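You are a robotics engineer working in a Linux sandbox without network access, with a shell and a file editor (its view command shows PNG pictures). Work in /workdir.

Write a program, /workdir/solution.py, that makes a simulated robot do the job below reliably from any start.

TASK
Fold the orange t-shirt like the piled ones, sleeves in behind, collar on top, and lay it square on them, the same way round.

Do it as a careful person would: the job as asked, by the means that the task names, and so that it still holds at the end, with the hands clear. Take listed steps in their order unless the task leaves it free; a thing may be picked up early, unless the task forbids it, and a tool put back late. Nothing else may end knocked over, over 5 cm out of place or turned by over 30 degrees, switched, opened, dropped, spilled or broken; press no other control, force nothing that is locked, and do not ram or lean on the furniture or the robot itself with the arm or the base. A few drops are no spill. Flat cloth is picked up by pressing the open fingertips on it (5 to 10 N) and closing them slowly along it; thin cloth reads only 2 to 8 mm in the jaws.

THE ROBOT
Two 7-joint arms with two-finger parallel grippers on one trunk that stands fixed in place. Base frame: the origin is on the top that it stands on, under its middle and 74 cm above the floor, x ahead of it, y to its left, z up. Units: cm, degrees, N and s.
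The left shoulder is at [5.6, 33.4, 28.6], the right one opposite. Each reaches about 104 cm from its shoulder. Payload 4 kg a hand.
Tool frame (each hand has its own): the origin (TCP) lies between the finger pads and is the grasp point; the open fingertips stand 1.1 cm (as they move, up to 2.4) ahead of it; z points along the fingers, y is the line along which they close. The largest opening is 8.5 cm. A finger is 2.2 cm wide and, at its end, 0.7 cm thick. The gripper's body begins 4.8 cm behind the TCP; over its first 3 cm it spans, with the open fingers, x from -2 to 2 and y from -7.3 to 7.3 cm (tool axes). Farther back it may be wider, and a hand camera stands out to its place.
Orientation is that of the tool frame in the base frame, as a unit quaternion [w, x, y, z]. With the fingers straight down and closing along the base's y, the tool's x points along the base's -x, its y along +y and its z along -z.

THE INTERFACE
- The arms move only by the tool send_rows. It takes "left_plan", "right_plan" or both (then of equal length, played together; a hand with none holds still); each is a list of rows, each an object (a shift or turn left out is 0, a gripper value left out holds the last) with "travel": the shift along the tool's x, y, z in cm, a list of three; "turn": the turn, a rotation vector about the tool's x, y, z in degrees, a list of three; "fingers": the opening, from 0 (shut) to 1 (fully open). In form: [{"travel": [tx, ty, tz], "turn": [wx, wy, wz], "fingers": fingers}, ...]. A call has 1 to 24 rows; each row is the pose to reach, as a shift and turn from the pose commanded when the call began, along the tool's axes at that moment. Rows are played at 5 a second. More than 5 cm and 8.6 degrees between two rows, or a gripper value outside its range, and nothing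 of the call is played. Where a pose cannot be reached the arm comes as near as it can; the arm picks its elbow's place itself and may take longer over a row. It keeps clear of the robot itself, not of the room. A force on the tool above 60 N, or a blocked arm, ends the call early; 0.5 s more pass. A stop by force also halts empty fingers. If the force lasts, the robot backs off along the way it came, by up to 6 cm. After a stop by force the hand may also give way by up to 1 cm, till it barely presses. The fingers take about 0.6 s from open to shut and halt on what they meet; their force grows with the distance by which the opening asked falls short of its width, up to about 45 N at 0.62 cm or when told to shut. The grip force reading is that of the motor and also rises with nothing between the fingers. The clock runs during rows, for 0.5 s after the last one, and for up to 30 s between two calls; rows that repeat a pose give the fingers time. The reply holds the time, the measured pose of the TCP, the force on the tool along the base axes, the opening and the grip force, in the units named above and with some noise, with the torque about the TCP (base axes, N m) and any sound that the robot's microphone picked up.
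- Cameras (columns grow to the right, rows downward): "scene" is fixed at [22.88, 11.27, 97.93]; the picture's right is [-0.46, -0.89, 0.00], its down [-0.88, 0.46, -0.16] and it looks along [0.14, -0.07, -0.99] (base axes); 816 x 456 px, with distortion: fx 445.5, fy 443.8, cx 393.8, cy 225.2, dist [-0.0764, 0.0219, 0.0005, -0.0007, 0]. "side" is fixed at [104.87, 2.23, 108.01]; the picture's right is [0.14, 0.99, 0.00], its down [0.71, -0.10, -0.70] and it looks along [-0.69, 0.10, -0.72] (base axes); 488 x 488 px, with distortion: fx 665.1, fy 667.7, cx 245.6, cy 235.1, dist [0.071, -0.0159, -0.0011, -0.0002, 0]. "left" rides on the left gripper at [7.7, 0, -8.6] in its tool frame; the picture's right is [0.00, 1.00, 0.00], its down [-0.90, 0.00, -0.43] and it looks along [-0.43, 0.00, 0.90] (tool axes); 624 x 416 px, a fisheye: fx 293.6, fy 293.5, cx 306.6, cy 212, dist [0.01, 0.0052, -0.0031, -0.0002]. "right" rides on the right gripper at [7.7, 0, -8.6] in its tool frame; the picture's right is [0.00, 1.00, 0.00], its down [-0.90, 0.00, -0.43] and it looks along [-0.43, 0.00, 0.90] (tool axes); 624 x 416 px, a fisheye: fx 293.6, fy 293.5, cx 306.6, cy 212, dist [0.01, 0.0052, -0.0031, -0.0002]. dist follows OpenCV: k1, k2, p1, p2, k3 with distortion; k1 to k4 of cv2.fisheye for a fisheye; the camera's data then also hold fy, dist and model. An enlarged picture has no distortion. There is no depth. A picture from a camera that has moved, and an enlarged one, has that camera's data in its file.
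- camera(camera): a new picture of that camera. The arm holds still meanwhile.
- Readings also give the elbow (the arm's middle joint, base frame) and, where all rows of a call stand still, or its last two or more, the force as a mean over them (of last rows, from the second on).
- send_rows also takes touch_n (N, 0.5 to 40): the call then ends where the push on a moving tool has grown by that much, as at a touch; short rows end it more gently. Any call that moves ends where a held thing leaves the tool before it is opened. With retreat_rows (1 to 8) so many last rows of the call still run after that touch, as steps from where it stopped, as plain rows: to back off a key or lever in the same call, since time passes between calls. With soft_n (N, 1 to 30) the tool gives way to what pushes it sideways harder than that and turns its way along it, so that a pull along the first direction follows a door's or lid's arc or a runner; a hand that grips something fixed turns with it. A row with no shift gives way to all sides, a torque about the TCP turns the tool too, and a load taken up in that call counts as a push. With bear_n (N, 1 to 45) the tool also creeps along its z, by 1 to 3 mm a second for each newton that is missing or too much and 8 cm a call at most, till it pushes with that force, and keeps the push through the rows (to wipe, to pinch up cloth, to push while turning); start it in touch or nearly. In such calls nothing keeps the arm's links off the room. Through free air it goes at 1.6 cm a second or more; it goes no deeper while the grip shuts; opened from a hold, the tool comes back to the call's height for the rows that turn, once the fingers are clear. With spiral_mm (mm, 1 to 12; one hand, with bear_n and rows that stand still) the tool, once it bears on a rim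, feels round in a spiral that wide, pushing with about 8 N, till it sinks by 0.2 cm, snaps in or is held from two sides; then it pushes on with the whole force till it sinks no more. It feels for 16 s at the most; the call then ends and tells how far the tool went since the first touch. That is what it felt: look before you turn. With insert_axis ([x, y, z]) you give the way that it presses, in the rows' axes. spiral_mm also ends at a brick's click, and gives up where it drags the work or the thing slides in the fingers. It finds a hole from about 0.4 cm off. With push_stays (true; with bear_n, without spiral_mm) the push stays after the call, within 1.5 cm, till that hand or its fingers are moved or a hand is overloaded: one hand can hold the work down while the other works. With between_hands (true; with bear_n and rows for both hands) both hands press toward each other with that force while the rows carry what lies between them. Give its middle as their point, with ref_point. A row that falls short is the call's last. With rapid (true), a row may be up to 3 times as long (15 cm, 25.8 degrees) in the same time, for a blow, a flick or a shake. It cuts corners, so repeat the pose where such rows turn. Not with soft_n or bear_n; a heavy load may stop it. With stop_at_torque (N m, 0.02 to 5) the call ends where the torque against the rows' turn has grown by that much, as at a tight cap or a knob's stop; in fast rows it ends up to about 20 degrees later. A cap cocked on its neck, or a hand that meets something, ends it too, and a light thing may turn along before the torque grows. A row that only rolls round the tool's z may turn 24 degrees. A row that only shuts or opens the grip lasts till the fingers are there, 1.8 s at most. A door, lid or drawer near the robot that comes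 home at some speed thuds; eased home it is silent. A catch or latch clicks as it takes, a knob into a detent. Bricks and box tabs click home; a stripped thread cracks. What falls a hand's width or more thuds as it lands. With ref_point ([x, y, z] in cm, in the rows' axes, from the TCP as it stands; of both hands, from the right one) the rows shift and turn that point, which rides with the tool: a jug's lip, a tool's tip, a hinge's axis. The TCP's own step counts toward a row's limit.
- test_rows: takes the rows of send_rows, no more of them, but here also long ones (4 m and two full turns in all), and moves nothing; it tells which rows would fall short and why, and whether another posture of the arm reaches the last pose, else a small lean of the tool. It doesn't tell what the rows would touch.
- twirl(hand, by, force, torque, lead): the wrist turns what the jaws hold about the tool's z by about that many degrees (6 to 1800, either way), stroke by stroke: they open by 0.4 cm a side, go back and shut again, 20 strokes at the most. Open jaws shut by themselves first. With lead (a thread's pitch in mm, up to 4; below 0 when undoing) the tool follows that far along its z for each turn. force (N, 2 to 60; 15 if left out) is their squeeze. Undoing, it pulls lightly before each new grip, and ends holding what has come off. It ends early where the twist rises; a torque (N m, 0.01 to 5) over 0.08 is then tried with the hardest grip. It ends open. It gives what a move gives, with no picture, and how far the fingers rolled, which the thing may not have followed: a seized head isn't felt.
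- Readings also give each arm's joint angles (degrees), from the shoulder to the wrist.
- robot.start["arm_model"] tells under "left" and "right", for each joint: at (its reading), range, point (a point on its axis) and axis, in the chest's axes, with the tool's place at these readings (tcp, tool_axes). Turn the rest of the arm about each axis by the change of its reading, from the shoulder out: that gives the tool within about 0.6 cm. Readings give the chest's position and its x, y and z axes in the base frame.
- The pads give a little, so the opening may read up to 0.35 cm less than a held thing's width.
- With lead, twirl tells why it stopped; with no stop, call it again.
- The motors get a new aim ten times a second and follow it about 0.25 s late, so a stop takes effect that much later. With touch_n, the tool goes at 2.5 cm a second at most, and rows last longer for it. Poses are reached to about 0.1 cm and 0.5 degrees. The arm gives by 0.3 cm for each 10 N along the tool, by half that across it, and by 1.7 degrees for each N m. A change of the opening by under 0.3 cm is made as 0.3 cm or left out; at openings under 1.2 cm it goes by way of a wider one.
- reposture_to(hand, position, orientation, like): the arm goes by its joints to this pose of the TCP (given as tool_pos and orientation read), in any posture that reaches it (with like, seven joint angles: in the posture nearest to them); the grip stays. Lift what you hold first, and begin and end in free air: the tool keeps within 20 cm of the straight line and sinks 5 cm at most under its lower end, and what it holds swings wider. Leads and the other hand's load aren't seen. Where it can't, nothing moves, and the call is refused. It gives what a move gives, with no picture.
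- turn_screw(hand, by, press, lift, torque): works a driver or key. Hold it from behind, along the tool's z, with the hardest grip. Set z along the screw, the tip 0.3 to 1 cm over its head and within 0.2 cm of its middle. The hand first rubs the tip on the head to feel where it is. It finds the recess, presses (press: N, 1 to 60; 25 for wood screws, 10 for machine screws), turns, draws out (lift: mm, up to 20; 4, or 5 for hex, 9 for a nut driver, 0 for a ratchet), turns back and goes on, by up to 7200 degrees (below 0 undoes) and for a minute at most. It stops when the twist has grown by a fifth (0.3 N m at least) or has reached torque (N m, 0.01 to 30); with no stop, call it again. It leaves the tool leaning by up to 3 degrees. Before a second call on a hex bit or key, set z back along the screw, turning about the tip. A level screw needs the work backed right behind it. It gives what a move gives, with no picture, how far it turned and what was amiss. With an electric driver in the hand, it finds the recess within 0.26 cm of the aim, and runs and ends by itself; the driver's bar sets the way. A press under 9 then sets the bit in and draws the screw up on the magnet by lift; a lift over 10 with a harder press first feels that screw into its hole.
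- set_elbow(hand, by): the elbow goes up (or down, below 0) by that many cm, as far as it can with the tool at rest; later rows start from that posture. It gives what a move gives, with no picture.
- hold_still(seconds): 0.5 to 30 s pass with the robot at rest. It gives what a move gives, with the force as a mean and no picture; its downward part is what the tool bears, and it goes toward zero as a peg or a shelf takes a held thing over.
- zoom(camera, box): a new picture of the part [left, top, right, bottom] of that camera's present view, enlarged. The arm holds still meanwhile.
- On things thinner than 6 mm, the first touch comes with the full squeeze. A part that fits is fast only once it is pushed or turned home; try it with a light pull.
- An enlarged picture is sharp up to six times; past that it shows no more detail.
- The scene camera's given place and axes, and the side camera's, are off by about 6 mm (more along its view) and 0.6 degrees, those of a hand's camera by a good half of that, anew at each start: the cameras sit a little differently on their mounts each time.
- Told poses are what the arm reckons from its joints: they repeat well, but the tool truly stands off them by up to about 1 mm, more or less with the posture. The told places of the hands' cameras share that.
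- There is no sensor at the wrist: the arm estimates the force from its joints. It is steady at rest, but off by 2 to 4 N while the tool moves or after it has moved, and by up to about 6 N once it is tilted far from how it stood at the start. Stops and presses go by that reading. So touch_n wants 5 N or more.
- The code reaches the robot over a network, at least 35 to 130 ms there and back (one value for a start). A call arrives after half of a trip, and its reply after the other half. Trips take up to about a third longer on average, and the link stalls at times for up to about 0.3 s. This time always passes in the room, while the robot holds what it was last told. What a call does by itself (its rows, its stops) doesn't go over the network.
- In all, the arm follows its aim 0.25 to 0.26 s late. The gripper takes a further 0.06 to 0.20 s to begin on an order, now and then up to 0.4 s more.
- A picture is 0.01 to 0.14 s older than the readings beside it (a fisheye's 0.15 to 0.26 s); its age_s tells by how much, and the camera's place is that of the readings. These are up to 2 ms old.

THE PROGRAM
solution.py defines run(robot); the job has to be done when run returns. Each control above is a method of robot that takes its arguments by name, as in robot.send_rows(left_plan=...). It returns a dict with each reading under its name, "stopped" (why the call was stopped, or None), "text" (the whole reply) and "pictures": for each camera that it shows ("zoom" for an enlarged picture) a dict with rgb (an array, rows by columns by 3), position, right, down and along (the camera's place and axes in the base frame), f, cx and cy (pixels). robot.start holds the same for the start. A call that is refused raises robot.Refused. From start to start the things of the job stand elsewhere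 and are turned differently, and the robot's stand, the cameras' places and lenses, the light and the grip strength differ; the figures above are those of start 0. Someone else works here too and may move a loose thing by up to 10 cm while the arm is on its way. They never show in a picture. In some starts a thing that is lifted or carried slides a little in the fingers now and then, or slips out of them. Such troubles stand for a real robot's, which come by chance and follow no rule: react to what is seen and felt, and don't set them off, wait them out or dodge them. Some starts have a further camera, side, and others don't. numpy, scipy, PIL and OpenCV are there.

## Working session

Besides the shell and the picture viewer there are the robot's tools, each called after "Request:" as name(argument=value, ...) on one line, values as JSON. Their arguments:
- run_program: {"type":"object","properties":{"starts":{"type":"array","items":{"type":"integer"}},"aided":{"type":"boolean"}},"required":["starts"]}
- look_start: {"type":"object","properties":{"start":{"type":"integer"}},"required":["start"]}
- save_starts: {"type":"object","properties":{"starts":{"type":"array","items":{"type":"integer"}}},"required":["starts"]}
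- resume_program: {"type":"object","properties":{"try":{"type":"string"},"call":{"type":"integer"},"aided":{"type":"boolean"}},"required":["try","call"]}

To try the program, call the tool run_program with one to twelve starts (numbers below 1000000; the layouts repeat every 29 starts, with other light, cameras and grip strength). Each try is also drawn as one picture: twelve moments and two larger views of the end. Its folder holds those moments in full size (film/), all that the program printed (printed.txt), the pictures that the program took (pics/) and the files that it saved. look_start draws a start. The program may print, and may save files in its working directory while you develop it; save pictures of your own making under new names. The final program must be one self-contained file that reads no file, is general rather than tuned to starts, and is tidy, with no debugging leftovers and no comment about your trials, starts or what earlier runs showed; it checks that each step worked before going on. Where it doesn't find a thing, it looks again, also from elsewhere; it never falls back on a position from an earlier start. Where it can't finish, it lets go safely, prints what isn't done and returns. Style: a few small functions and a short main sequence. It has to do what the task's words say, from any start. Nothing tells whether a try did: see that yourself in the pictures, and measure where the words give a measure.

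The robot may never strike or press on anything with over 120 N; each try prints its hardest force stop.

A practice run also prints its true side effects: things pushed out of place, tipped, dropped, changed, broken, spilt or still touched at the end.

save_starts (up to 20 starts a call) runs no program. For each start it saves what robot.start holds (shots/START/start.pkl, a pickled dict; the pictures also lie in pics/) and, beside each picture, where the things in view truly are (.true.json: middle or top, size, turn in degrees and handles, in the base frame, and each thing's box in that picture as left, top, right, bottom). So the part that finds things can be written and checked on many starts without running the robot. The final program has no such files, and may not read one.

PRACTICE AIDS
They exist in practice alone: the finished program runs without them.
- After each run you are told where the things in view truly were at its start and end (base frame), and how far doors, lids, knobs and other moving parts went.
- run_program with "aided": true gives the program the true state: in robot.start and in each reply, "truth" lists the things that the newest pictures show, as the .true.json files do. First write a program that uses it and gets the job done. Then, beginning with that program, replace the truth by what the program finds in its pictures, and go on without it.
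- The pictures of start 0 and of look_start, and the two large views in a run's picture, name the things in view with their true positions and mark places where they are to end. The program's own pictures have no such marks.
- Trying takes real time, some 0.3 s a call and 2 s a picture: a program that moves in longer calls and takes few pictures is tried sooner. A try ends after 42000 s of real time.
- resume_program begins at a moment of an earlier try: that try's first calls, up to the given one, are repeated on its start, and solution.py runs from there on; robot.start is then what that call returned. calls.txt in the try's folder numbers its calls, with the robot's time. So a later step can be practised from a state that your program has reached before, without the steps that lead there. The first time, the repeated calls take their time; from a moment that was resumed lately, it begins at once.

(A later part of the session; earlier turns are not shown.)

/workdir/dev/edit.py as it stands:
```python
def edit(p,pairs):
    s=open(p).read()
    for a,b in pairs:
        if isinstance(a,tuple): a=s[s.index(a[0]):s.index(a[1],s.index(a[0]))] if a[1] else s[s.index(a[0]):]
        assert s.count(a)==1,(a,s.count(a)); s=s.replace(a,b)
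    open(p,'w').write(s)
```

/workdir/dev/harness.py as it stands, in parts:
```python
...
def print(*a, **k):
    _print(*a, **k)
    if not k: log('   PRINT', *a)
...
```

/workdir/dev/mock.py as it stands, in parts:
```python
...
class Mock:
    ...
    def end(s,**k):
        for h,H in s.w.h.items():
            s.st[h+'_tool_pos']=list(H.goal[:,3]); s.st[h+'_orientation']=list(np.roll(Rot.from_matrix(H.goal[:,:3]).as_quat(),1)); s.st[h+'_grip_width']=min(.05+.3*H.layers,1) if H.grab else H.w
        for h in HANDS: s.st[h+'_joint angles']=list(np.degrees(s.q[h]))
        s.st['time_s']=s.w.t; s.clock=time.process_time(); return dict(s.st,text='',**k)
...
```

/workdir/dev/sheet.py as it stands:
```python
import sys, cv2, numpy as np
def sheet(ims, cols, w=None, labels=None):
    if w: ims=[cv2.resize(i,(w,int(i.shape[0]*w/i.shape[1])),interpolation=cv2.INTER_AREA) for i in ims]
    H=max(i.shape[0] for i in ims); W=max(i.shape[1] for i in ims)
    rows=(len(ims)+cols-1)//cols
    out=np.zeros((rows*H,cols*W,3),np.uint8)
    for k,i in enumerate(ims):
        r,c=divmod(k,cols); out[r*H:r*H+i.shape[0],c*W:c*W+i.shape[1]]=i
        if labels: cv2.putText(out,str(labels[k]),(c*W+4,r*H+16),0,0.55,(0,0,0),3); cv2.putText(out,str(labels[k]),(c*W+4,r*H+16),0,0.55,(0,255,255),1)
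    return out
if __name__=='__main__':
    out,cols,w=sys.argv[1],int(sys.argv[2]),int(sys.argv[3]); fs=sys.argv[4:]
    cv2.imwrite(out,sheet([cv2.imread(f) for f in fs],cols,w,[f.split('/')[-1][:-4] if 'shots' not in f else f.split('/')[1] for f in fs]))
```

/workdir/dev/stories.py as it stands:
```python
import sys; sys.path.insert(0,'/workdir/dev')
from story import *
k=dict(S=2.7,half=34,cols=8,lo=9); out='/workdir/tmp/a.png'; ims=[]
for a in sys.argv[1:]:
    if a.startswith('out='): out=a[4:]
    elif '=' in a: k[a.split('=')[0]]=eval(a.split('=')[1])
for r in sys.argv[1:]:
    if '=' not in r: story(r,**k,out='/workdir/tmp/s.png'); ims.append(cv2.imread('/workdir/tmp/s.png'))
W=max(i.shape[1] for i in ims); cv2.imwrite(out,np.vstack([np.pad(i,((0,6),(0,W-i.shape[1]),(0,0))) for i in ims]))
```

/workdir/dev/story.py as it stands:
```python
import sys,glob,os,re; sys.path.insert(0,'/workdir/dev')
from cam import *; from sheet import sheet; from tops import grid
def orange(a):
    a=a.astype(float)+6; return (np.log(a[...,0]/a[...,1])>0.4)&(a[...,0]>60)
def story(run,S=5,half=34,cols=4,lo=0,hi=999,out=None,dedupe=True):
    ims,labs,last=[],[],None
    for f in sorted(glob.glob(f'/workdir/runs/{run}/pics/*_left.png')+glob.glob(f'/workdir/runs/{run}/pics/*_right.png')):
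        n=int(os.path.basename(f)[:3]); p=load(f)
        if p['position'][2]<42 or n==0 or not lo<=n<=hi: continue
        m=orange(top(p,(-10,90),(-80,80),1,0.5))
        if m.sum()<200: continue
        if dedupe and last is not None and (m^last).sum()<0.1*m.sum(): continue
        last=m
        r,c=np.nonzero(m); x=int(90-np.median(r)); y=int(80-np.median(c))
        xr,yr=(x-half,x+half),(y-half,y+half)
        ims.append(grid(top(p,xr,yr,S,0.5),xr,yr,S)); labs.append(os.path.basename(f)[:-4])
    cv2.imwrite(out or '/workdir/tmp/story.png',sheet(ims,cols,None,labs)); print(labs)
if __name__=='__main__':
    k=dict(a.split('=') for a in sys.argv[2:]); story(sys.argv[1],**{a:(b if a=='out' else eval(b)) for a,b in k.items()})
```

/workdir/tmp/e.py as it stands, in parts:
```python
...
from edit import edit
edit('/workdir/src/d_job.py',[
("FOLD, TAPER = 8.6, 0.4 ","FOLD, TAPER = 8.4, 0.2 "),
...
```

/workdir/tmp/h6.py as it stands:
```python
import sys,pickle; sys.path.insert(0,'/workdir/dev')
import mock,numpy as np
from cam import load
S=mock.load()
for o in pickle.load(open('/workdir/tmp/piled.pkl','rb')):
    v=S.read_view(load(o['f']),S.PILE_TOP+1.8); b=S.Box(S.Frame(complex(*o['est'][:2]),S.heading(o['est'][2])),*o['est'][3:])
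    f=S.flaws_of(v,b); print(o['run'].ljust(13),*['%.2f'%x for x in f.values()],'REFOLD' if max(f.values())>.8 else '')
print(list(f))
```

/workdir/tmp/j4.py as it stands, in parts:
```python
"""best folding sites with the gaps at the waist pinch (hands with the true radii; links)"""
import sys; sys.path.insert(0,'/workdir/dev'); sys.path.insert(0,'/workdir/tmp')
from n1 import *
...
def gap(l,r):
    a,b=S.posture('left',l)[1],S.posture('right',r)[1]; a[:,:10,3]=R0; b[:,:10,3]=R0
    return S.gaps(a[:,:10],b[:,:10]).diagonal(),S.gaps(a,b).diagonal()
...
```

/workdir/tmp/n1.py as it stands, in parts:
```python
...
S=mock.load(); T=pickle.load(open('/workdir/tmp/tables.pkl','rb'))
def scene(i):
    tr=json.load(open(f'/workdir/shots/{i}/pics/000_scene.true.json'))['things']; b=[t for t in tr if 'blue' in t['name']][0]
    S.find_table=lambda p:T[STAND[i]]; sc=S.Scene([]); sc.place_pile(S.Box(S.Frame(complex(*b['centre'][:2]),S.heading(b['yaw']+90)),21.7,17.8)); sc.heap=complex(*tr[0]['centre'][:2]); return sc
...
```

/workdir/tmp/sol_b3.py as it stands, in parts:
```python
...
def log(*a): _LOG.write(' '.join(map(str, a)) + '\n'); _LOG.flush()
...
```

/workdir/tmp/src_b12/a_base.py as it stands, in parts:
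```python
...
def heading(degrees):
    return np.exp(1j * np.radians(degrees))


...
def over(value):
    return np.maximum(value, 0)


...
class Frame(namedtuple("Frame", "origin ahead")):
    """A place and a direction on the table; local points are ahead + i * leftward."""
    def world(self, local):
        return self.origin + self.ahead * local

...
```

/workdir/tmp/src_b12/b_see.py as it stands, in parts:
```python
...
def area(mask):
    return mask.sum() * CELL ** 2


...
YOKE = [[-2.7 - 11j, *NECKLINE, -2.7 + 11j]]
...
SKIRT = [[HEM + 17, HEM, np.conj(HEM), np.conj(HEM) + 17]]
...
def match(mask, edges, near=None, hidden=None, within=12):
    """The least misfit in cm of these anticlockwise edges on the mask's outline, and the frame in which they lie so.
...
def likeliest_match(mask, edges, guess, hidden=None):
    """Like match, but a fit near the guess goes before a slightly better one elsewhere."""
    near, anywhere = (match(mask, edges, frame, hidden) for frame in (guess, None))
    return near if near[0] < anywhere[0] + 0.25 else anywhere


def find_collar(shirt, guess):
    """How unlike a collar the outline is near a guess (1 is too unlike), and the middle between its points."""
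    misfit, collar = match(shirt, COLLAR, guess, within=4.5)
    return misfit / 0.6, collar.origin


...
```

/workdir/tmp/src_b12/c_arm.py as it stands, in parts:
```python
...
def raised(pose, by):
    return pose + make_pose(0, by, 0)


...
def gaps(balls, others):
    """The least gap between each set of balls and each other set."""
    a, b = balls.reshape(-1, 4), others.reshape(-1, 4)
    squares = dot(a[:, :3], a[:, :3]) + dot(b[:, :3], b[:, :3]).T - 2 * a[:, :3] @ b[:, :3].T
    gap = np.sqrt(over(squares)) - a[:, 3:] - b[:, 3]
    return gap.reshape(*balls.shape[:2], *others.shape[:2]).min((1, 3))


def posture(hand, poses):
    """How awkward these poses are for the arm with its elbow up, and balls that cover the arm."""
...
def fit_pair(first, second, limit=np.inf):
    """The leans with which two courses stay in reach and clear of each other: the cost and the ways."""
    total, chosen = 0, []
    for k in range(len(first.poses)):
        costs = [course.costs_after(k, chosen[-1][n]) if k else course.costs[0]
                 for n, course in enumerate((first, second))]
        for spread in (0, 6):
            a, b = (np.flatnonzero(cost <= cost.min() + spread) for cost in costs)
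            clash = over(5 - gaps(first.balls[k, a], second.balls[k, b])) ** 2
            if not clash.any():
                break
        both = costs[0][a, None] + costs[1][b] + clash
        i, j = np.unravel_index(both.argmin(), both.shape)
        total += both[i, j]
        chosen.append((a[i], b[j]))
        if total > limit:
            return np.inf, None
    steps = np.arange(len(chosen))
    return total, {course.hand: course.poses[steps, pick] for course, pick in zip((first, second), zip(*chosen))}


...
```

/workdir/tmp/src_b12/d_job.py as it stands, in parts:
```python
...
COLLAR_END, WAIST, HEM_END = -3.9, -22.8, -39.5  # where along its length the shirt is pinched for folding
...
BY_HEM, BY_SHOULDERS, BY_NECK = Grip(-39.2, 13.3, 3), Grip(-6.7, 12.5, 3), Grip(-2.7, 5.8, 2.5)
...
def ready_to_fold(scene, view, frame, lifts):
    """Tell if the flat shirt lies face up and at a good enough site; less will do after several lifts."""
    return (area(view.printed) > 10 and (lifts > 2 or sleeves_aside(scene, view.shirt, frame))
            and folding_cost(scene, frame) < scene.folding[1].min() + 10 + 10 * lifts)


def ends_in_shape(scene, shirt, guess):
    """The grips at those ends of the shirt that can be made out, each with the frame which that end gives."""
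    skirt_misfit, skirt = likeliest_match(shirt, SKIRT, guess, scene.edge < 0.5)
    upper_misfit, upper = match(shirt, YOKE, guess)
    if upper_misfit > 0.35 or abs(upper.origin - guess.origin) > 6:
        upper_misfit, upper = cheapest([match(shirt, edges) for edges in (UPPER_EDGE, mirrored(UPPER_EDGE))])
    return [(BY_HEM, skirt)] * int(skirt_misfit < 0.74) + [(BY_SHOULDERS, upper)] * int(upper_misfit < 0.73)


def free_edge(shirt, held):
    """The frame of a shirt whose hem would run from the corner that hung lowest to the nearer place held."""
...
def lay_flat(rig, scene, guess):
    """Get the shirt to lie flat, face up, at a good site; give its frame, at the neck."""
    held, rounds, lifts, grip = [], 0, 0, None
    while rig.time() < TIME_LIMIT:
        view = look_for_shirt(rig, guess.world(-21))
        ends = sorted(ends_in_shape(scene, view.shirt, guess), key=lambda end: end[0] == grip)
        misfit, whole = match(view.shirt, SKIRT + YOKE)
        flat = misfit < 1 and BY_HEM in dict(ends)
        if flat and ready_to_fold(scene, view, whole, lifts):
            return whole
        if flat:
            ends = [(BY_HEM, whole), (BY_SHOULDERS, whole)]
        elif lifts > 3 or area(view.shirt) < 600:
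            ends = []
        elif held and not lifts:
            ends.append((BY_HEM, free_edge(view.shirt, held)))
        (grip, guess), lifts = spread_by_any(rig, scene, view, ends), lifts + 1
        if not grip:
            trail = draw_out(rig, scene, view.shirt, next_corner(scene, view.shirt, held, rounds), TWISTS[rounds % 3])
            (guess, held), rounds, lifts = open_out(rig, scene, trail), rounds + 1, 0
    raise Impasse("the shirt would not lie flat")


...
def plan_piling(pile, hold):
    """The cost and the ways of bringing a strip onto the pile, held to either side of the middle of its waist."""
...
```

```bash
cd /workdir; cat > tmp/e1.py <<'EOF'
import sys; sys.path.insert(0,'/workdir/dev')
from edit import edit
edit('/workdir/src/c_arm.py',[("clash = over(5 - gaps(first.balls[k, a], second.balls[k, b])) ** 2","clash = over(5 - gaps(first.balls[k, a], second.balls[k, b])) ** 3 / 2")])
EOF
python3 tmp/e1.py; python3 tmp/j4.py 2 2 4 6 15 21 22 23 26 27 0 16 17; cat > tmp/j5.py <<'EOF'
"""replans the logged waist pinches"""
import sys,glob,re,os; sys.path.insert(0,'/workdir/dev'); sys.path.insert(0,'/workdir/tmp')
sys.argv.append('1'); from j4 import *
for d in sorted(glob.glob('/workdir/runs/02[3-9]_start*')):
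    for l in open(d+'/log.txt'):
        m=re.match(r'   box \((\S+),(\S+)\) (\S+) (\S+) x',l)
        if m: box=[float(a) for a in m.groups()]
        m=re.match(r'   pile \S+ \((\S+),(\S+)\) (\S+)',l)
        if m: pile=[float(a) for a in m.groups()]
        if l.startswith('   WAIST'): armed=True
        if l.startswith('   piling') and globals().get('armed'):
            armed=False; f=S.Frame(complex(*box[:2]),S.heading(box[2])); P=S.Frame(complex(*pile[:2]),S.heading(pile[2]))
            p,w=S.plan_piling(P,S.Frame(f.world(box[3]/2+S.WAIST),f.ahead)); h,g=gap(w['left'],w['right']); hh,gg=gap(S.raised(w['left'][0],12),S.raised(w['right'][0],12))
            ln=[(w[h_][:,4]+1j*w[h_][:,5])/P.ahead for h_ in S.HANDS]; st=[S.posture(x,w[x])[0].max() for x in S.HANDS]
            print(os.path.basename(d),int(d.split('start')[1])%29,box[:3],'was',l.split()[1],'now %.0f roll %3.0f %3.0f hands %4.1f/%4.1f all %4.1f/%4.1f/%4.1f strain %.0f %.0f'%(p,ln[0][-1].imag,ln[1][-1].imag,h[0],h[1:].min(),gg[0],g[0],g[1:].min(),*st))
EOF
python3 tmp/j5.py
```

```text
 2 B | (35-20j)  -90 p17 l 1 c18 roll   6 -36 hands  2.6/ 5.1 all -1.7/ 2.6/ 5.1 | (34-23j) -100 p16 l 1 c26 roll   6 -36 hands  2.6/ 5.1 all -0.6/ 2.6/ 4.8
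 4 B | (34-23j) -100 p16 l 1 c26 roll  16 -26 hands  2.9/ 5.4 all  1.1/ 2.9/ 5.4 | (33-24j) -110 p12 l 6 c23 roll  16 -36 hands  5.0/ 7.2 all  2.2/ 4.6/ 7.2
 6 B | (33-17j)  -90 p16 l 0 c14 roll   6 -36 hands  2.6/ 5.1 all -0.5/ 2.6/ 5.0 | (31-13j)  -80 p20 l 0 c11 roll   6 -36 hands  2.6/ 5.1 all -0.7/ 2.6/ 5.1
15 B | (32-16j)  170 p19 l 9 c38 roll  46   4 hands  2.4/ 4.4 all  2.4/ 2.4/ 4.4 | (33-18j)  180 p20 l 1 c55 roll  46   4 hands  2.4/ 4.4 all  2.4/ 2.4/ 4.4
21 B | (34-25j) -100 p17 l 2 c31 roll  16 -26 hands  2.9/ 5.2 all -0.5/ 2.6/ 4.6 | (33-29j) -110 p14 l 5 c32 roll  36 -16 hands  5.7/ 8.0 all  2.0/ 4.0/ 6.6
22 B | (34-23j) -100 p20 l 1 c26 roll   6 -36 hands  2.6/ 5.0 all -0.6/ 2.6/ 4.8 | (36-18j) -100 p20 l 6 c27 roll   6 -36 hands  2.6/ 5.0 all  1.4/ 2.6/ 5.0
23 B | (31-20j)  160 p23 l13 c39 roll  46   4 hands  2.4/ 4.4 all  2.4/ 2.4/ 4.4 | (34-25j)  160 p23 l 9 c51 roll  46   4 hands  2.4/ 4.4 all  2.4/ 2.4/ 4.4
26 B | (34-25j)  160 p23 l18 c51 roll  46   4 hands  2.4/ 4.4 all  2.4/ 2.4/ 4.4 | (33-31j) -110 p46 l 6 c37 roll  46 -26 hands  9.0/ 8.7 all  1.8/ 6.5/ 4.1
27 B | (35-20j)  -90 p19 l 1 c18 roll   6 -36 hands  2.6/ 5.0 all -1.7/ 2.6/ 5.0 | (34-23j) -100 p18 l 1 c26 roll   6 -36 hands  2.6/ 5.0 all -0.6/ 2.6/ 4.8
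 0 A | (24+0j)    80 p10 l 6 c28 roll  16 -26 hands  3.2/ 5.6 all  3.2/ 3.2/ 4.7 | (25-4j)    70 p11 l 7 c22 roll  16 -26 hands  3.2/ 5.6 all  3.2/ 3.2/ 4.5
16 A | (27-1j)    70 p13 l 9 c17 roll  16 -26 hands  3.2/ 5.9 all  3.2/ 3.2/ 4.3 | (29+3j)   120 p13 l19 c12 roll  -4 -26 hands  4.5/ 6.7 all  4.5/ 4.5/ 4.1
17 A | (21-2j)    80 p11 l 4 c37 roll  26 -16 hands  2.9/ 6.2 all  2.9/ 2.9/ 5.2 | (25-4j)    70 p 9 l 8 c22 roll  26 -26 hands  5.3/ 7.6 all  5.3/ 5.1/ 5.0
023_start526 4 [33.4, -25.3, -101.6] was 19.2 now 17 roll  16 -26 hands  2.9/ 5.4 all  0.6/ 2.9/ 5.4 strain 0 1
023_start528 6 [33.1, -17.3, -100.2] was 19.9 now 15 roll   6 -36 hands  2.6/ 5.1 all  2.3/ 2.6/ 5.1 strain 0 0
023_start534 12 [39.7, 15.1, 65.9] was 16.3 now 16 roll  -6  36 hands  2.6/ 5.3 all  2.6/ 2.6/ 5.3 strain 4 0
023_start537 15 [26.9, -23.5, 117.4] was 46.8 now 64 roll  46   4 hands  2.4/ 4.4 all  2.4/ 2.4/ 4.4 strain 2 43
023_start538 16 [25.9, 1.4, 127.2] was 33.7 now 33 roll  16  -6 hands  4.6/ 7.0 all  4.6/ 4.6/ 5.1 strain 0 12
023_start542 20 [32.2, -8.7, -90.9] was 13.2 now 13 roll  16 -36 hands  5.0/ 7.2 all  5.0/ 5.0/ 7.2 strain 0 0
023_start543 21 [32.2, -30.4, -111.1] was 13.4 now 14 roll  36 -16 hands  5.7/ 8.0 all  1.9/ 3.9/ 6.4 strain 0 0
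023_start543 21 [34.1, -29.3, -101.5] was 20.6 now 20 roll  16 -26 hands  2.9/ 5.2 all -0.8/ 2.3/ 5.2 strain 1 0
023_start545 23 [32.3, -21.7, 178.0] was 21.4 now 21 roll  46   4 hands  2.4/ 4.4 all  2.4/ 2.4/ 4.4 strain 2 2
023_start547 25 [31.7, -9.4, -90.0] was 16.3 now 14 roll  16 -36 hands  5.0/ 7.5 all  4.5/ 5.0/ 7.5 strain 0 1
023_start548 26 [30.1, -27.7, -90.5] was 47.3 now 72 roll   6 -26 hands  0.6/ 4.4 all -0.9/ 0.6/ 4.4 strain 0 10
023_start548 26 [34.0, -24.6, -71.8] was 71.7 now 73 roll   6 -26 hands  0.6/ 4.4 all -0.7/ 0.6/ 4.4 strain 0 9
023_start550 28 [19.6, -0.5, 93.4] was 22.7 now 24 roll  26 -16 hands  2.9/ 6.3 all  2.9/ 2.9/ 5.2 strain 3 10
024_start551 0 [24.9, 0.3, 67.1] was 9.7 now 10 roll  16 -26 hands  3.2/ 5.9 all  3.2/ 3.2/ 4.3 strain 0 2
024_start553 2 [34.8, -24.1, -98.6] was 13.0 now 13 roll  16 -26 hands  2.9/ 5.4 all  1.0/ 2.9/ 5.4 strain 1 0
024_start558 7 [25.2, 1.9, 79.9] was 13.4 now 13 roll  16 -26 hands  3.2/ 7.8 all  3.2/ 3.2/ 4.8 strain 2 1
024_start560 9 [41.3, 26.0, -57.6] was 15.6 now 16 roll -36  16 hands  5.0/ 7.6 all  3.6/ 5.0/ 7.6 strain 5 0
024_start560 9 [42.0, 17.6, -24.3] was 21.5 now 21 roll -36  16 hands  5.0/ 7.6 all  5.0/ 5.0/ 7.6 strain 10 0
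024_start560 9 [50.5, 1.8, 101.9] was 22.2 now 24 roll -36   6 hands  3.5/ 5.9 all  3.5/ 3.5/ 4.7 strain 3 2
024_start566 15 [27.1, -22.7, 142.0] was 44.6 now 53 roll  46   4 hands  2.4/ 4.4 all  2.4/ 2.4/ 4.4 strain 2 33
024_start566 15 [32.8, -25.5, 108.4] was 66.1 now 86 roll  36   4 hands  0.6/ 3.7 all  0.6/ 0.6/ 3.7 strain 11 3
024_start567 16 [23.0, -3.3, 70.5] was 17.4 now 17 roll  16 -26 hands  3.2/ 5.9 all  3.2/ 3.2/ 3.9 strain 0 5
024_start572 21 [35.9, -29.2, -103.8] was 14.9 now 19 roll  16 -26 hands  2.9/ 5.2 all -0.1/ 2.4/ 4.3 strain 1 0
024_start573 22 [33.3, -24.9, -102.2] was 20.6 now 22 roll   6 -36 hands  2.6/ 5.0 all -0.6/ 2.5/ 4.8 strain 2 0
024_start574 23 [30.7, -24.2, 142.1] was 28.6 now 28 roll  46   4 hands  2.4/ 4.4 all  2.4/ 2.4/ 4.4 strain 2 8
024_start575 24 [25.6, 9.6, 94.5] was 23.0 now 22 roll   6 -26 hands  6.7/ 7.7 all  6.7/ 6.7/ 4.3 strain 2 7
024_start577 26 [31.1, -27.8, -90.1] was 44.3 now 68 roll   6 -26 hands  0.6/ 4.4 all -0.4/ 0.6/ 4.4 strain 0 7
024_start577 26 [32.8, -25.9, -75.0] was 45.9 now 75 roll   6 -26 hands  0.6/ 4.4 all -0.8/ 0.5/ 4.4 strain 0 8
024_start578 27 [35.6, -21.8, -91.2] was 18.4 now 19 roll   6 -36 hands  2.6/ 5.1 all -1.8/ 2.6/ 5.1 strain 0 0
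```

```bash
cd /workdir; python3 dev/stories.py 024_start551 024_start567 022_start493 023_start534 S=4 cols=9; python3 dev/brief.py 024_start551 024_start567 022_start493 023_start534 | cut -c1-170 | grep -v "^[0-9]* t[0-9]* \[\] \(tuck\|pile\)"
```

```text
['011_left', '029_left', '051_left', '079_left', '097_left', '116_left', '136_left', '153_left', '155_left', '175_left']
['011_left', '030_left', '054_left', '077_left', '097_left', '115_right', '135_right', '152_right', '156_left', '176_left']
['011_left', '029_left', '053_left', '076_left', '096_left', '113_left', '133_left', '150_left', '152_left', '172_left']
['011_left', '031_left', '055_left', '082_left', '103_left', '120_left', '140_left', '157_left', '159_right', '181_right', '198_left', '214_left', '234_left', '253_left', '271_left', '290_left', '309_left']
== 024_start551

11 t34 [1.86 1.72 0.82 1.27 1.19 1.97] draw_out r(36,12,2)3.0 
13 t37 [] draw_out r(36,12,0)0.6 ->r(30,-18) 
27 t59 [] open_out l(17,18,2)2.95 r(29,-18,2)3.05 
30 t64 [] open_out l(17,18,1)0.4 r(29,-18,1)0.65 taut42 ->l(23,29) r(9,-10) 
45 t90 [0.45 0.45 0.49 1.22 1.25 1.35] spread l(46,8,2)3.48 r(33,-15,2)3.48 
48 t96 [] spread l(46,9,0)0.15 r(32,-14,0)0.53 
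50 t98 [] spread l(45,8,2)5.05 
52 t102 [] spread l(44,8,0)0.4 ->l(36,-21) r(9,-20) 
68 t133 [0.55 0.54 0.35 0.60 0.95 0.85 RFF] spread l(38,-11,2)3.48 r(11,-20,3)3.55 
71 t138 [] spread l(38,-9,0)0.45 r(11,-19,1)0.4 ->l(51,-8) r(27,-22) 
85 t163 [0.61 0.61 0.46 0.64 1.01 1.35] spread l(18,15,2)3.48 r(35,23,2)3.48 
88 t169 [] spread l(19,14,1)0.28 r(35,22,1)0.47 ->l(18,21) r(36,18) 
103 t196 [0.36 0.35 0.62 1.21 1.04 0.66 RTF 0.58 0.23] tuck l(24,20,2)3.55 r(10,-15,2)3.48 
119 t217 [0.62 0.12] tuck l(38,14,2)3.48 r(25,-20,2)3.55 
137 t243 [0.65 0.10] pile_up l(30,-3,2)5.95 r(19,1,2)6.05 
== 024_start567

11 t36 [1.75 1.73 1.31 1.28 1.17 1.97] draw_out r(26,13,2)2.96 
13 t40 [] draw_out r(26,13,0)0.49 ->r(30,-18) 
27 t64 [] open_out l(17,18,2)2.96 r(29,-18,2)2.96 
30 t69 [] open_out l(17,18,1)0.41 r(29,-18,1)0.64 taut44 ->l(23,29) r(8,-12) 
46 t96 [0.57 0.56 0.47 1.20 1.21 1.34] spread l(45,8,2)3.48 r(33,-16,2)3.48 
49 t102 [] spread l(44,8,0)0.29 r(32,-15,0)0.35 ->l(36,-21) r(10,-21) 
65 t132 [0.39 0.40 0.26 0.46 RFF] spread l(36,-13,2)3.57 r(10,-20,3)3.57 
68 t137 [] spread l(36,-12,1)0.43 r(10,-19,1)0.43 ->l(36,-21) r(9,-21) 
82 t163 [0.68 0.69 0.38 0.65 0.87 1.02] spread l(16,16,2)3.51 r(40,14,2)3.48 
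85 t168 [] spread l(16,15,0)0.35 r(40,13,0)0.32 ->l(20,19) r(43,11) 
101 t195 [0.52 0.52 0.23 0.98 RTT 0.95 0.12] tuck l(23,16,2)3.48 r(9,-18,2)3.57 
117 t219 [0.71 0.15] tuck l(36,12,2)3.57 r(25,-24,2)3.51 
136 t249 [0.66 0.12] pile_up l(28,-6,2)6.03 r(18,-3,2)6.0 
== 022_start493

11 t31 [1.86 1.73 0.84 1.28 1.19 1.97] draw_out r(35,12,2)3.08 
13 t34 [] draw_out r(35,12,0)0.62 ->r(30,-18) 
27 t57 [] open_out l(17,18,2)3.04 r(28,-18,2)2.96 
30 t62 [] open_out l(17,18,1)0.51 r(28,-18,1)0.59 taut42 ->l(24,30) r(10,-9) 
46 t94 [0.43 0.43 0.58 1.23 1.26 1.33] spread l(47,10,2)2.96 r(35,-14,2)2.96 
49 t99 [] spread l(46,11,0)0.35 r(34,-13,0)0.23 ->l(36,-21) r(9,-21) 
65 t131 [0.46 0.46 0.31 0.85 RFF] spread l(37,-12,2)3.0 r(10,-19,3)3.08 
68 t137 [] spread l(36,-11,1)0.23 r(10,-18,1)0.39 ->l(36,-20) r(9,-21) 
82 t161 [0.85 0.84 0.29 0.61 0.93 1.35] spread l(19,17,2)2.96 r(43,11,2)3.04 
85 t167 [] spread l(19,16,0)0.2 r(43,10,0)0.47 ->l(15,22) r(39,18) 
100 t191 [0.44 0.44 0.23 0.78 RTF 0.81 0.15] tuck l(18,18,2)2.96 r(13,-17,2)3.04 
116 t215 [0.57 0.22] tuck l(32,18,2)3.08 r(29,-19,2)3.04 
134 t243 [0.32 0.21] pile_up l(28,-2,2)6.04 r(17,-0,2)6.01 
== 023_start534

12 t38 [1.83 1.70 0.39 1.27 1.21 1.95] draw_out r(26,-0,2)2.95 
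14 t41 [] draw_out r(26,-0,0)0.43 ->r(32,28) 
29 t69 [] open_out l(34,27,2)3.0 r(54,-5,2)3.0 
32 t74 [] open_out l(34,27,1)0.6 r(54,-5,0)0.43 taut42 ->l(24,48) r(17,8) 
48 t102 [0.35 0.34 0.58 1.23 1.22 1.25] spread l(50,36,2)2.95 r(44,11,2)2.95 
51 t107 [] spread l(49,36,0)0.32 r(43,10,0)0.15 
53 t109 [] spread r(44,12,2)4.48 
55 t113 [] spread r(43,12,0)0.32 ->l(22,40) r(48,45) 
70 t146 [0.52 0.51 0.27 0.69 RFT] spread l(23,38,2)3.04 r(48,44,3)3.0 
73 t151 [] spread l(24,37,1)0.28 r(48,44,1)0.24 ->l(19,25) r(19,0) 
88 t182 [0.98 0.98 0.56 0.65 0.75 1.24] spread l(57,19,2)3.08 r(52,-6,2)3.0 
91 t187 [] spread l(56,19,0)0.41 r(51,-5,0)0.43 ->l(40,36) r(62,24) 
106 t216 [0.45 0.44 0.35 0.70 0.80 0.49 RTF 0.50 0.14] tuck l(41,32,2)2.95 r(26,2,2)3.04 
122 t241 [0.30 0.18] tuck l(54,27,2)2.95 r(40,-5,2)3.0 
140 t268 [0.45 0.19] pile_up l(33,16,2)6.03 r(44,11,2)6.03 
161 t306 [0.22] spread l(32,-8,6)3.0 r(36,-20,7)3.04 
164 t311 [] spread l(32,-9,5)0.52 r(35,-20,5)0.43 ->l(48,36) r(58,30) 
176 t333 [1.47 1.21 0.73 0.89 1.24 1.32] draw_out l(52,35,2)3.0 
178 t336 [] draw_out l(51,35,0)0.36 ->l(40,43) 
192 t360 [] open_out l(40,42,2)2.95 r(55,7,2)3.04 
195 t366 [] open_out l(40,42,1)0.48 r(55,7,0)0.2 taut45 ->l(25,50) r(17,6) 
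211 t395 [1.37 1.07 0.55 1.19 1.21 1.45] spread l(19,6,2)3.04 r(44,17,2)3.04 
214 t400 [] spread l(19,7,1)0.24 r(43,18,1)0.36 ->l(19,26) r(19,-0) 
229 t431 [0.23 0.23 0.38 1.02 1.05 0.60 RFF] spread l(24,25,2)3.0 r(23,-1,2)3.0 
232 t436 [] spread l(25,26,1)0.41 r(24,-1,0)0.41 ->l(22,40) r(48,45) 
246 t466 [0.82 0.82 0.31 0.79] spread l(54,10,2)3.0 r(29,5,2)3.0 
249 t471 [] spread l(54,10,0)0.41 r(29,6,0)0.36 ->l(40,36) r(62,24) 
266 t506 [0.65 0.64 0.48 1.06 0.78 0.72 RTF 0.78 0.53] tuck l(42,31,2)3.04 r(23,1,2)3.04 
282 t529 [0.78 0.39] tuck l(56,24,2)2.95 r(38,-7,2)3.04 
```

View /workdir/tmp/a.png

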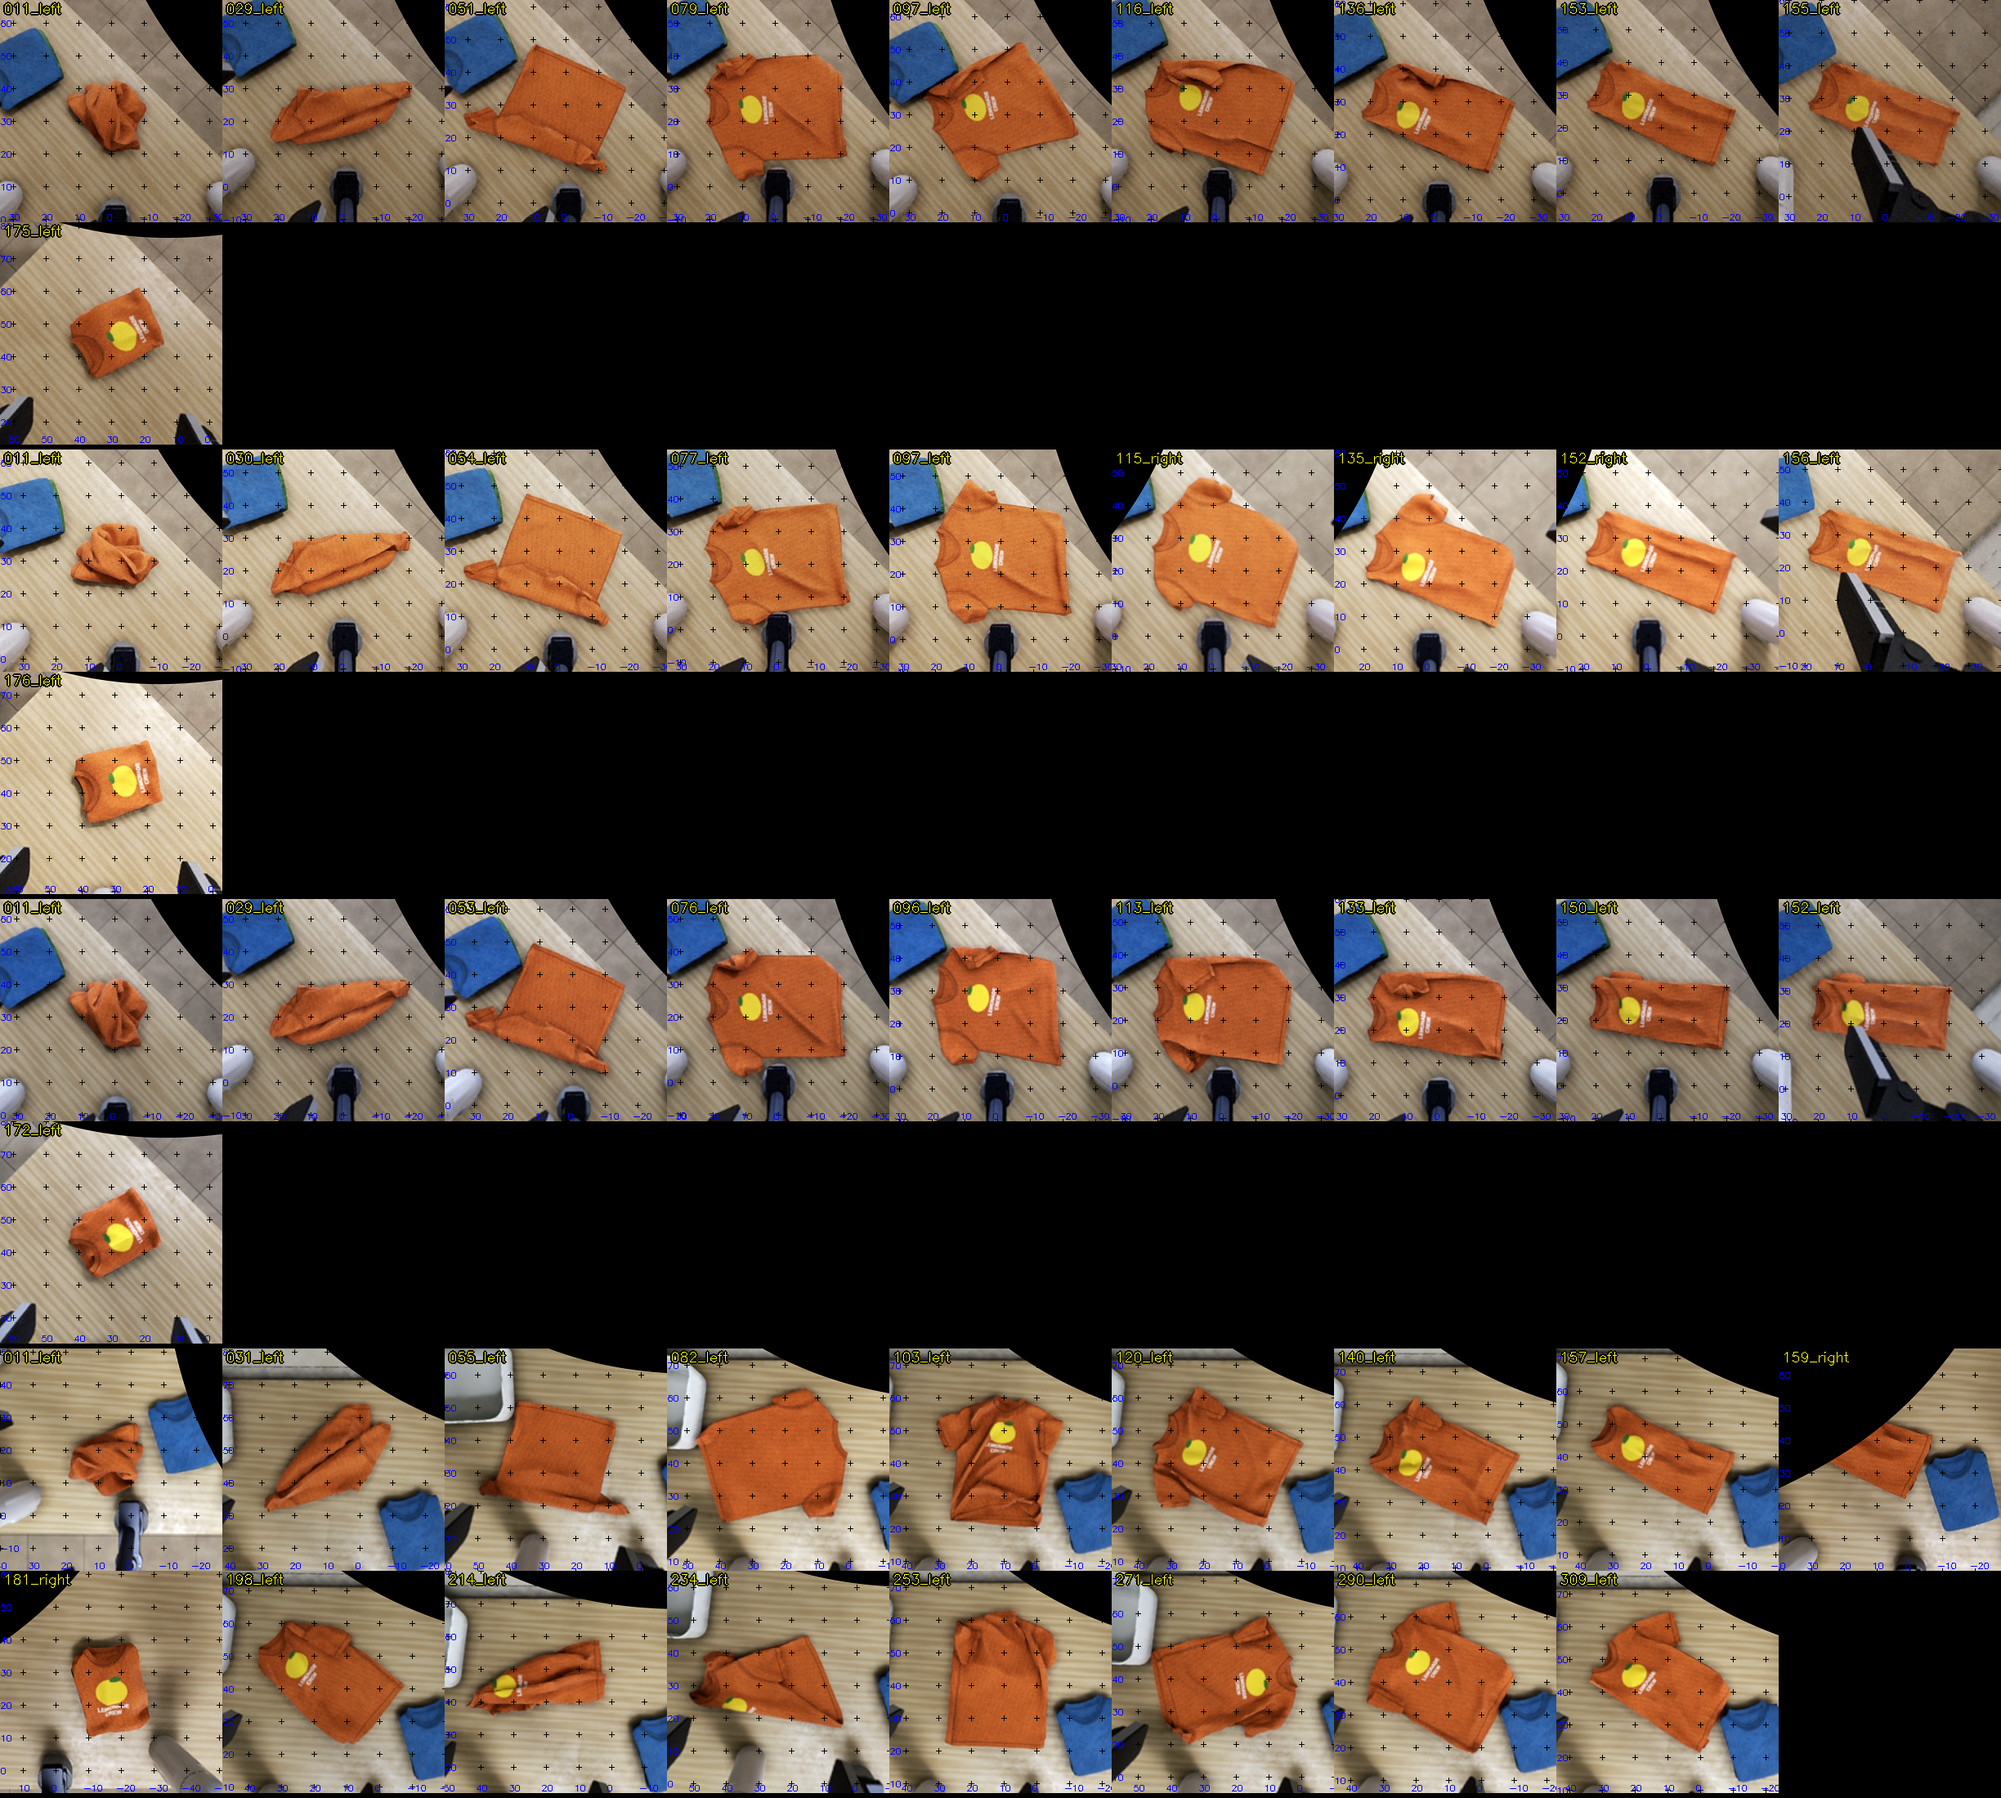

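```bash
cd /workdir; cat > tmp/e2.py <<'EOF'
import sys; sys.path.insert(0,'/workdir/dev')
from edit import edit
edit('/workdir/src/b_see.py',[("return misfit / 0.6, collar.origin","return misfit / 0.45, collar.origin")])
edit('/workdir/src/d_job.py',[
('''    """The grips at those ends of the shirt that can be made out, each with the frame which that end gives."""
    skirt_misfit, skirt = likeliest_match(shirt, SKIRT, guess, scene.edge < 0.5)
    upper_misfit, upper = match(shirt, YOKE, guess)
''','''    """The grips at the shirt's ends that can be made out, each with its frame; and the frame of a flat shirt."""
    skirt_misfit, skirt = likeliest_match(shirt, SKIRT, guess, scene.edge < 0.5)
    misfit, whole = match(shirt, SKIRT + YOKE)
    if skirt_misfit < 0.74 and misfit < 1:
        return [(BY_HEM, whole), (BY_SHOULDERS, whole)], whole if find_collar(shirt, whole)[0] < 0.9 else None
    upper_misfit, upper = match(shirt, YOKE, guess)
'''),
("[(BY_SHOULDERS, upper)] * int(upper_misfit < 0.73)\n","[(BY_SHOULDERS, upper)] * int(upper_misfit < 0.73), None\n"),
('''        ends = sorted(ends_in_shape(scene, view.shirt, guess), key=lambda end: end[0] == grip)
        misfit, whole = match(view.shirt, SKIRT + YOKE)
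        flat = misfit < 1 and BY_HEM in dict(ends)
        if flat and ready_to_fold(scene, view, whole, lifts):
            return whole
        if flat:
            ends = [(BY_HEM, whole), (BY_SHOULDERS, whole)]
        elif lifts > 3 or area(view.shirt) < 600:
            ends = []
        elif held and not lifts:
            ends.append((BY_HEM, free_edge(view.shirt, held)))
''','''        ends, flat = ends_in_shape(scene, view.shirt, guess)
        if flat:
            if ready_to_fold(scene, view, flat, lifts):
                return flat
        elif lifts > 3 or area(view.shirt) < 600:
            ends = []
        elif held and not lifts:
            ends.append((BY_HEM, free_edge(view.shirt, held)))
        else:
            ends.sort(key=lambda end: end[0] == grip)
''')])
EOF
python3 tmp/e2.py; awk 'length>120' src/*.py; python3 dev/build.py; python3 tmp/f10.py 022 >/dev/null; python3 tmp/h6.py; sed -n 150,200p dev/mock.py
```

```text
022_start493  0.40 0.33 0.38 0.34 0.44 0.64 0.35 0.00 
022_start494  0.18 0.22 0.36 0.21 0.48 0.26 0.07 0.00 
022_start496  0.41 0.47 0.47 0.23 0.58 0.26 0.21 0.00 
022_start499  0.69 0.44 0.82 0.23 0.64 0.92 0.20 0.00 REFOLD
022_start500  0.18 0.28 0.42 0.33 0.61 0.29 0.22 0.00 
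022_start502  0.30 0.40 0.52 0.22 0.51 0.22 0.02 0.00 
022_start508  0.46 0.57 0.53 1.17 0.67 0.50 0.16 0.00 REFOLD
022_start511  0.14 0.26 0.30 0.36 0.44 0.23 0.01 0.00 
022_start518  0.36 0.06 0.50 0.23 0.44 0.27 0.20 0.00 
023_start526  0.36 0.25 0.51 0.45 0.58 0.54 0.33 0.00 
023_start528  0.21 0.21 0.24 0.71 0.42 0.29 0.08 0.00 
023_start534  0.90 1.04 0.44 0.21 0.66 0.48 0.95 0.00 REFOLD
023_start537  0.50 0.44 0.76 1.35 0.59 0.26 0.28 0.00 REFOLD
023_start538  0.54 0.88 0.78 0.53 0.60 0.22 0.28 0.00 REFOLD
023_start542  0.18 0.16 0.33 0.21 0.43 0.31 0.01 0.00 
023_start543  0.68 0.84 0.67 0.49 0.61 0.26 0.34 0.00 REFOLD
023_start543  0.28 0.44 0.89 0.48 0.72 0.38 0.03 0.00 REFOLD
023_start545  0.72 0.75 0.89 0.63 0.74 0.53 0.07 0.00 REFOLD
023_start547  0.39 0.43 0.43 0.25 0.48 0.25 0.13 0.00 
023_start548  0.61 0.80 0.54 1.00 0.50 0.23 0.43 0.00 REFOLD
023_start550  0.53 0.61 0.81 0.52 0.66 0.31 0.86 0.00 REFOLD
024_start551  0.30 0.49 0.22 0.26 0.41 0.27 0.72 0.00 
024_start553  0.46 0.76 0.42 0.39 0.50 0.30 0.00 0.00 
024_start558  0.60 0.58 0.73 0.60 0.76 0.26 0.30 0.00 
024_start560  0.87 0.85 0.42 0.43 0.65 0.28 0.23 0.00 REFOLD
024_start560  0.81 0.85 1.23 0.57 0.83 0.39 0.10 0.00 REFOLD
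024_start560  0.31 0.45 0.42 0.37 0.54 0.39 0.06 0.00 
024_start566  0.59 0.95 0.64 0.37 0.72 0.26 0.81 0.00 REFOLD
024_start566  0.60 0.30 0.87 0.52 0.80 1.06 0.42 0.00 REFOLD
024_start567  0.26 0.11 0.42 0.33 0.56 0.28 0.05 0.00 
024_start572  0.58 0.36 0.50 0.46 0.67 0.22 0.24 0.00 
024_start573  0.20 0.10 0.42 0.51 0.52 0.33 0.09 0.00 
024_start574  0.16 0.24 0.63 0.43 0.63 0.53 0.33 0.00 
024_start575  0.36 0.41 0.63 0.20 0.67 0.27 0.38 0.00 
024_start577  0.96 1.51 1.43 0.47 1.03 0.74 2.03 0.06 REFOLD
024_start577  0.50 0.39 0.67 0.57 0.60 0.27 0.24 0.00 
024_start578  0.64 0.35 0.77 0.24 0.66 0.46 0.14 0.00 
['its edges are off those of the pile', 'its size is not that of the others', 'something sticks out', 'it is not smooth', 'it is not square', 'its front and collar do not show on top', 'its collar is off the middle', 'the pile shows beside it']
    def ch2(r):
        r=ch(r)
        if sys._getframe(1).f_code.co_name not in ('best_pair',): m.cost=r[0]
        return r
    S.cheapest=ch2
    if kw.get('STOP'):
        def stop(*a): m.notes.append('<FLAT>'); raise Out()
        setattr(S,kw['STOP'],stop)
    try: S.run(m)
    except Out: m.notes.append('<TMAX>')
    except Exception:
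        import traceback; traceback.print_exc(limit=-4)
    m.shot(); pickle.dump(m.film,open(f'/workdir/tmp/film{i}.pkl','wb'))
    print(i,STAND[i%29],m.score(),'t%d act%d cpu%.0f wall%d'%(m.w.t,m.w.active,m.cpu,time.time()-t),' '.join(n for n in m.notes if V or '@' not in n)[:400],('\n      '+' '.join('%s=%d#%d%s'%(k,*v) for k,v in m.worst.items())) if m.worst else '',flush=True)
def show(ids,cols=10,w=150,out='/workdir/tmp/a.png'):
    ims,labs=[],[]
    for i in ids:
        F=pickle.load(open(f'/workdir/tmp/film{i}.pkl','rb'))[:-1]; F=F+[(F[0][0]*0,'')]*(-len(F)%cols)
        ims+=[f for f,_ in F]; labs+=[('%d:'%i if j==0 else '')+l.split(' ')[-1] for j,(_,l) in enumerate(F)]
    cv2.imwrite(out,sheet(ims,cols,w,labs))
if __name__=='__main__':
    os.chdir('/workdir/tmp'); kw={a.split('=')[0]:eval(a.split('=',1)[1]) for a in sys.argv[1:] if '=' in a}; ids=[int(a) for a in sys.argv[1:] if '=' not in a]; cols=kw.pop('cols',10)
    with Pool(2,maxtasksperchild=1) as p: p.starmap(trial,[(i,kw) for i in ids],1)
    show(ids,cols,1500//cols)
```

```bash
cd /workdir; timeout 570 python3 dev/mock.py 26 15 23 21 TMAX=260 2>&1 | cut -c1-700
```

```text
26 B GOOD z5.1 L22.6 W20.8 s1.2 e[-0.6,0.3,0.3,1.7] top0.95 t264 act121 cpu15 wall56 |draw_o 5/1 |open_o 12/0 |spread 90/2 ~lhang-80 ~llook36 ~rlook-44 |spread 79/1 ~lhang-64 ~llook55 |spread 73/0 ~llook-35 |tuck 1/0 |tuck 2/0 ~llook-44 |pile_u 0/20 <TMAX> 
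      e:spread/hang/carry=81#52l c:pinch/hover_/travel=0#117 m:pinch/hover_/travel=-1#117 c:pile_u/pinch/press_=0#120 m:pile_u/pinch/press_=-1#123 m:pile_u/hang/carry=-1#124 s:pile_u/hang/carry=9#124r[10,7,29,-116,-29,50] s:fold_a/pile_u/carry=10#125r[10,7,26,-116,-29,50]
15 B BAD z-1.5 L43.7 W22.6 s8.0 e[-7.8,28.6,27.9,-24.2] top0.53 t263 act131 cpu17 wall94 |draw_o 3/1 |open_o 13/1 |spread 77/1 ~llook43 |spread 74/17 |tuck 0/0 ~rlook-45 |tuck 0/0 |pile_u 0/16 <Folding again: its edges are off those of the pile> |spread 52/0 ~llook-123 |draw_o 11/1 ~lhang-109 <TMAX> 
      s:spread/hang/carry=12#58r[9,-15,45,41,-7,0] l:spread/hang/carry=0#58r6 l:spread/spread/carry=0#59r6 s:pile_u/pinch/press_=14#98r[27,-29,0,50,-6,-8] e:look_f/look_a/travel=124#114l e:draw_o/hang/carry=110#123l
23 B BAD z41.4 L12.8 W22.1 s3.5 e[-52.0,41.9,23.0,-19.8] top0.58 t262 act122 cpu15 wall89 |draw_o 3/1 |open_o 13/0 |spread 60/0 |spread 79/6 |spread 103/7 ~lhang-67 ~llook37 ~rlook-110 |tuck 1/0 |tuck 0/0 ~llook-40 |pile_u 0/27 <Folding again: its edges are off those of the pile> |spread 68/4 <TMAX> 
      l:spread/hang/carry=0#68r6 e:look_f/look_a/travel=114#72r s:pile_u/pinch/press_=26#111r[25,-27,0,42,-7,-7] s:pile_u/hang/carry=10#112r[26,-27,4,42,-6,-5]
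21 B BAD z-3.2 L42.0 W43.0 s15.3 e[2.8,16.3,44.2,-20.1] top0.47 t261 act117 cpu16 wall54 |draw_o 8/2 ~rlook45 |open_o 12/0 |spread 36/0 ~rlook-42 |tuck 0/0 |tuck 2/0 ~llook-68 |pile_u 0/1 ~lhang65 <Folding again: its collar is off the middle> |spread 47/4 ~rhang-108 |spread 48/0 ~lhang-63 ~llook57 |tuck 0/0 <TMAX> 
      c:pinch/hover_/travel=0#80 m:pinch/hover_/travel=1#80 c:pile_u/pinch/press_=0#83 m:pile_u/pinch/press_=1#83 m:pile_u/hang/carry=0#87 e:spread/hang/carry=109#101r l:spread/hang/carry=0#101r6
```

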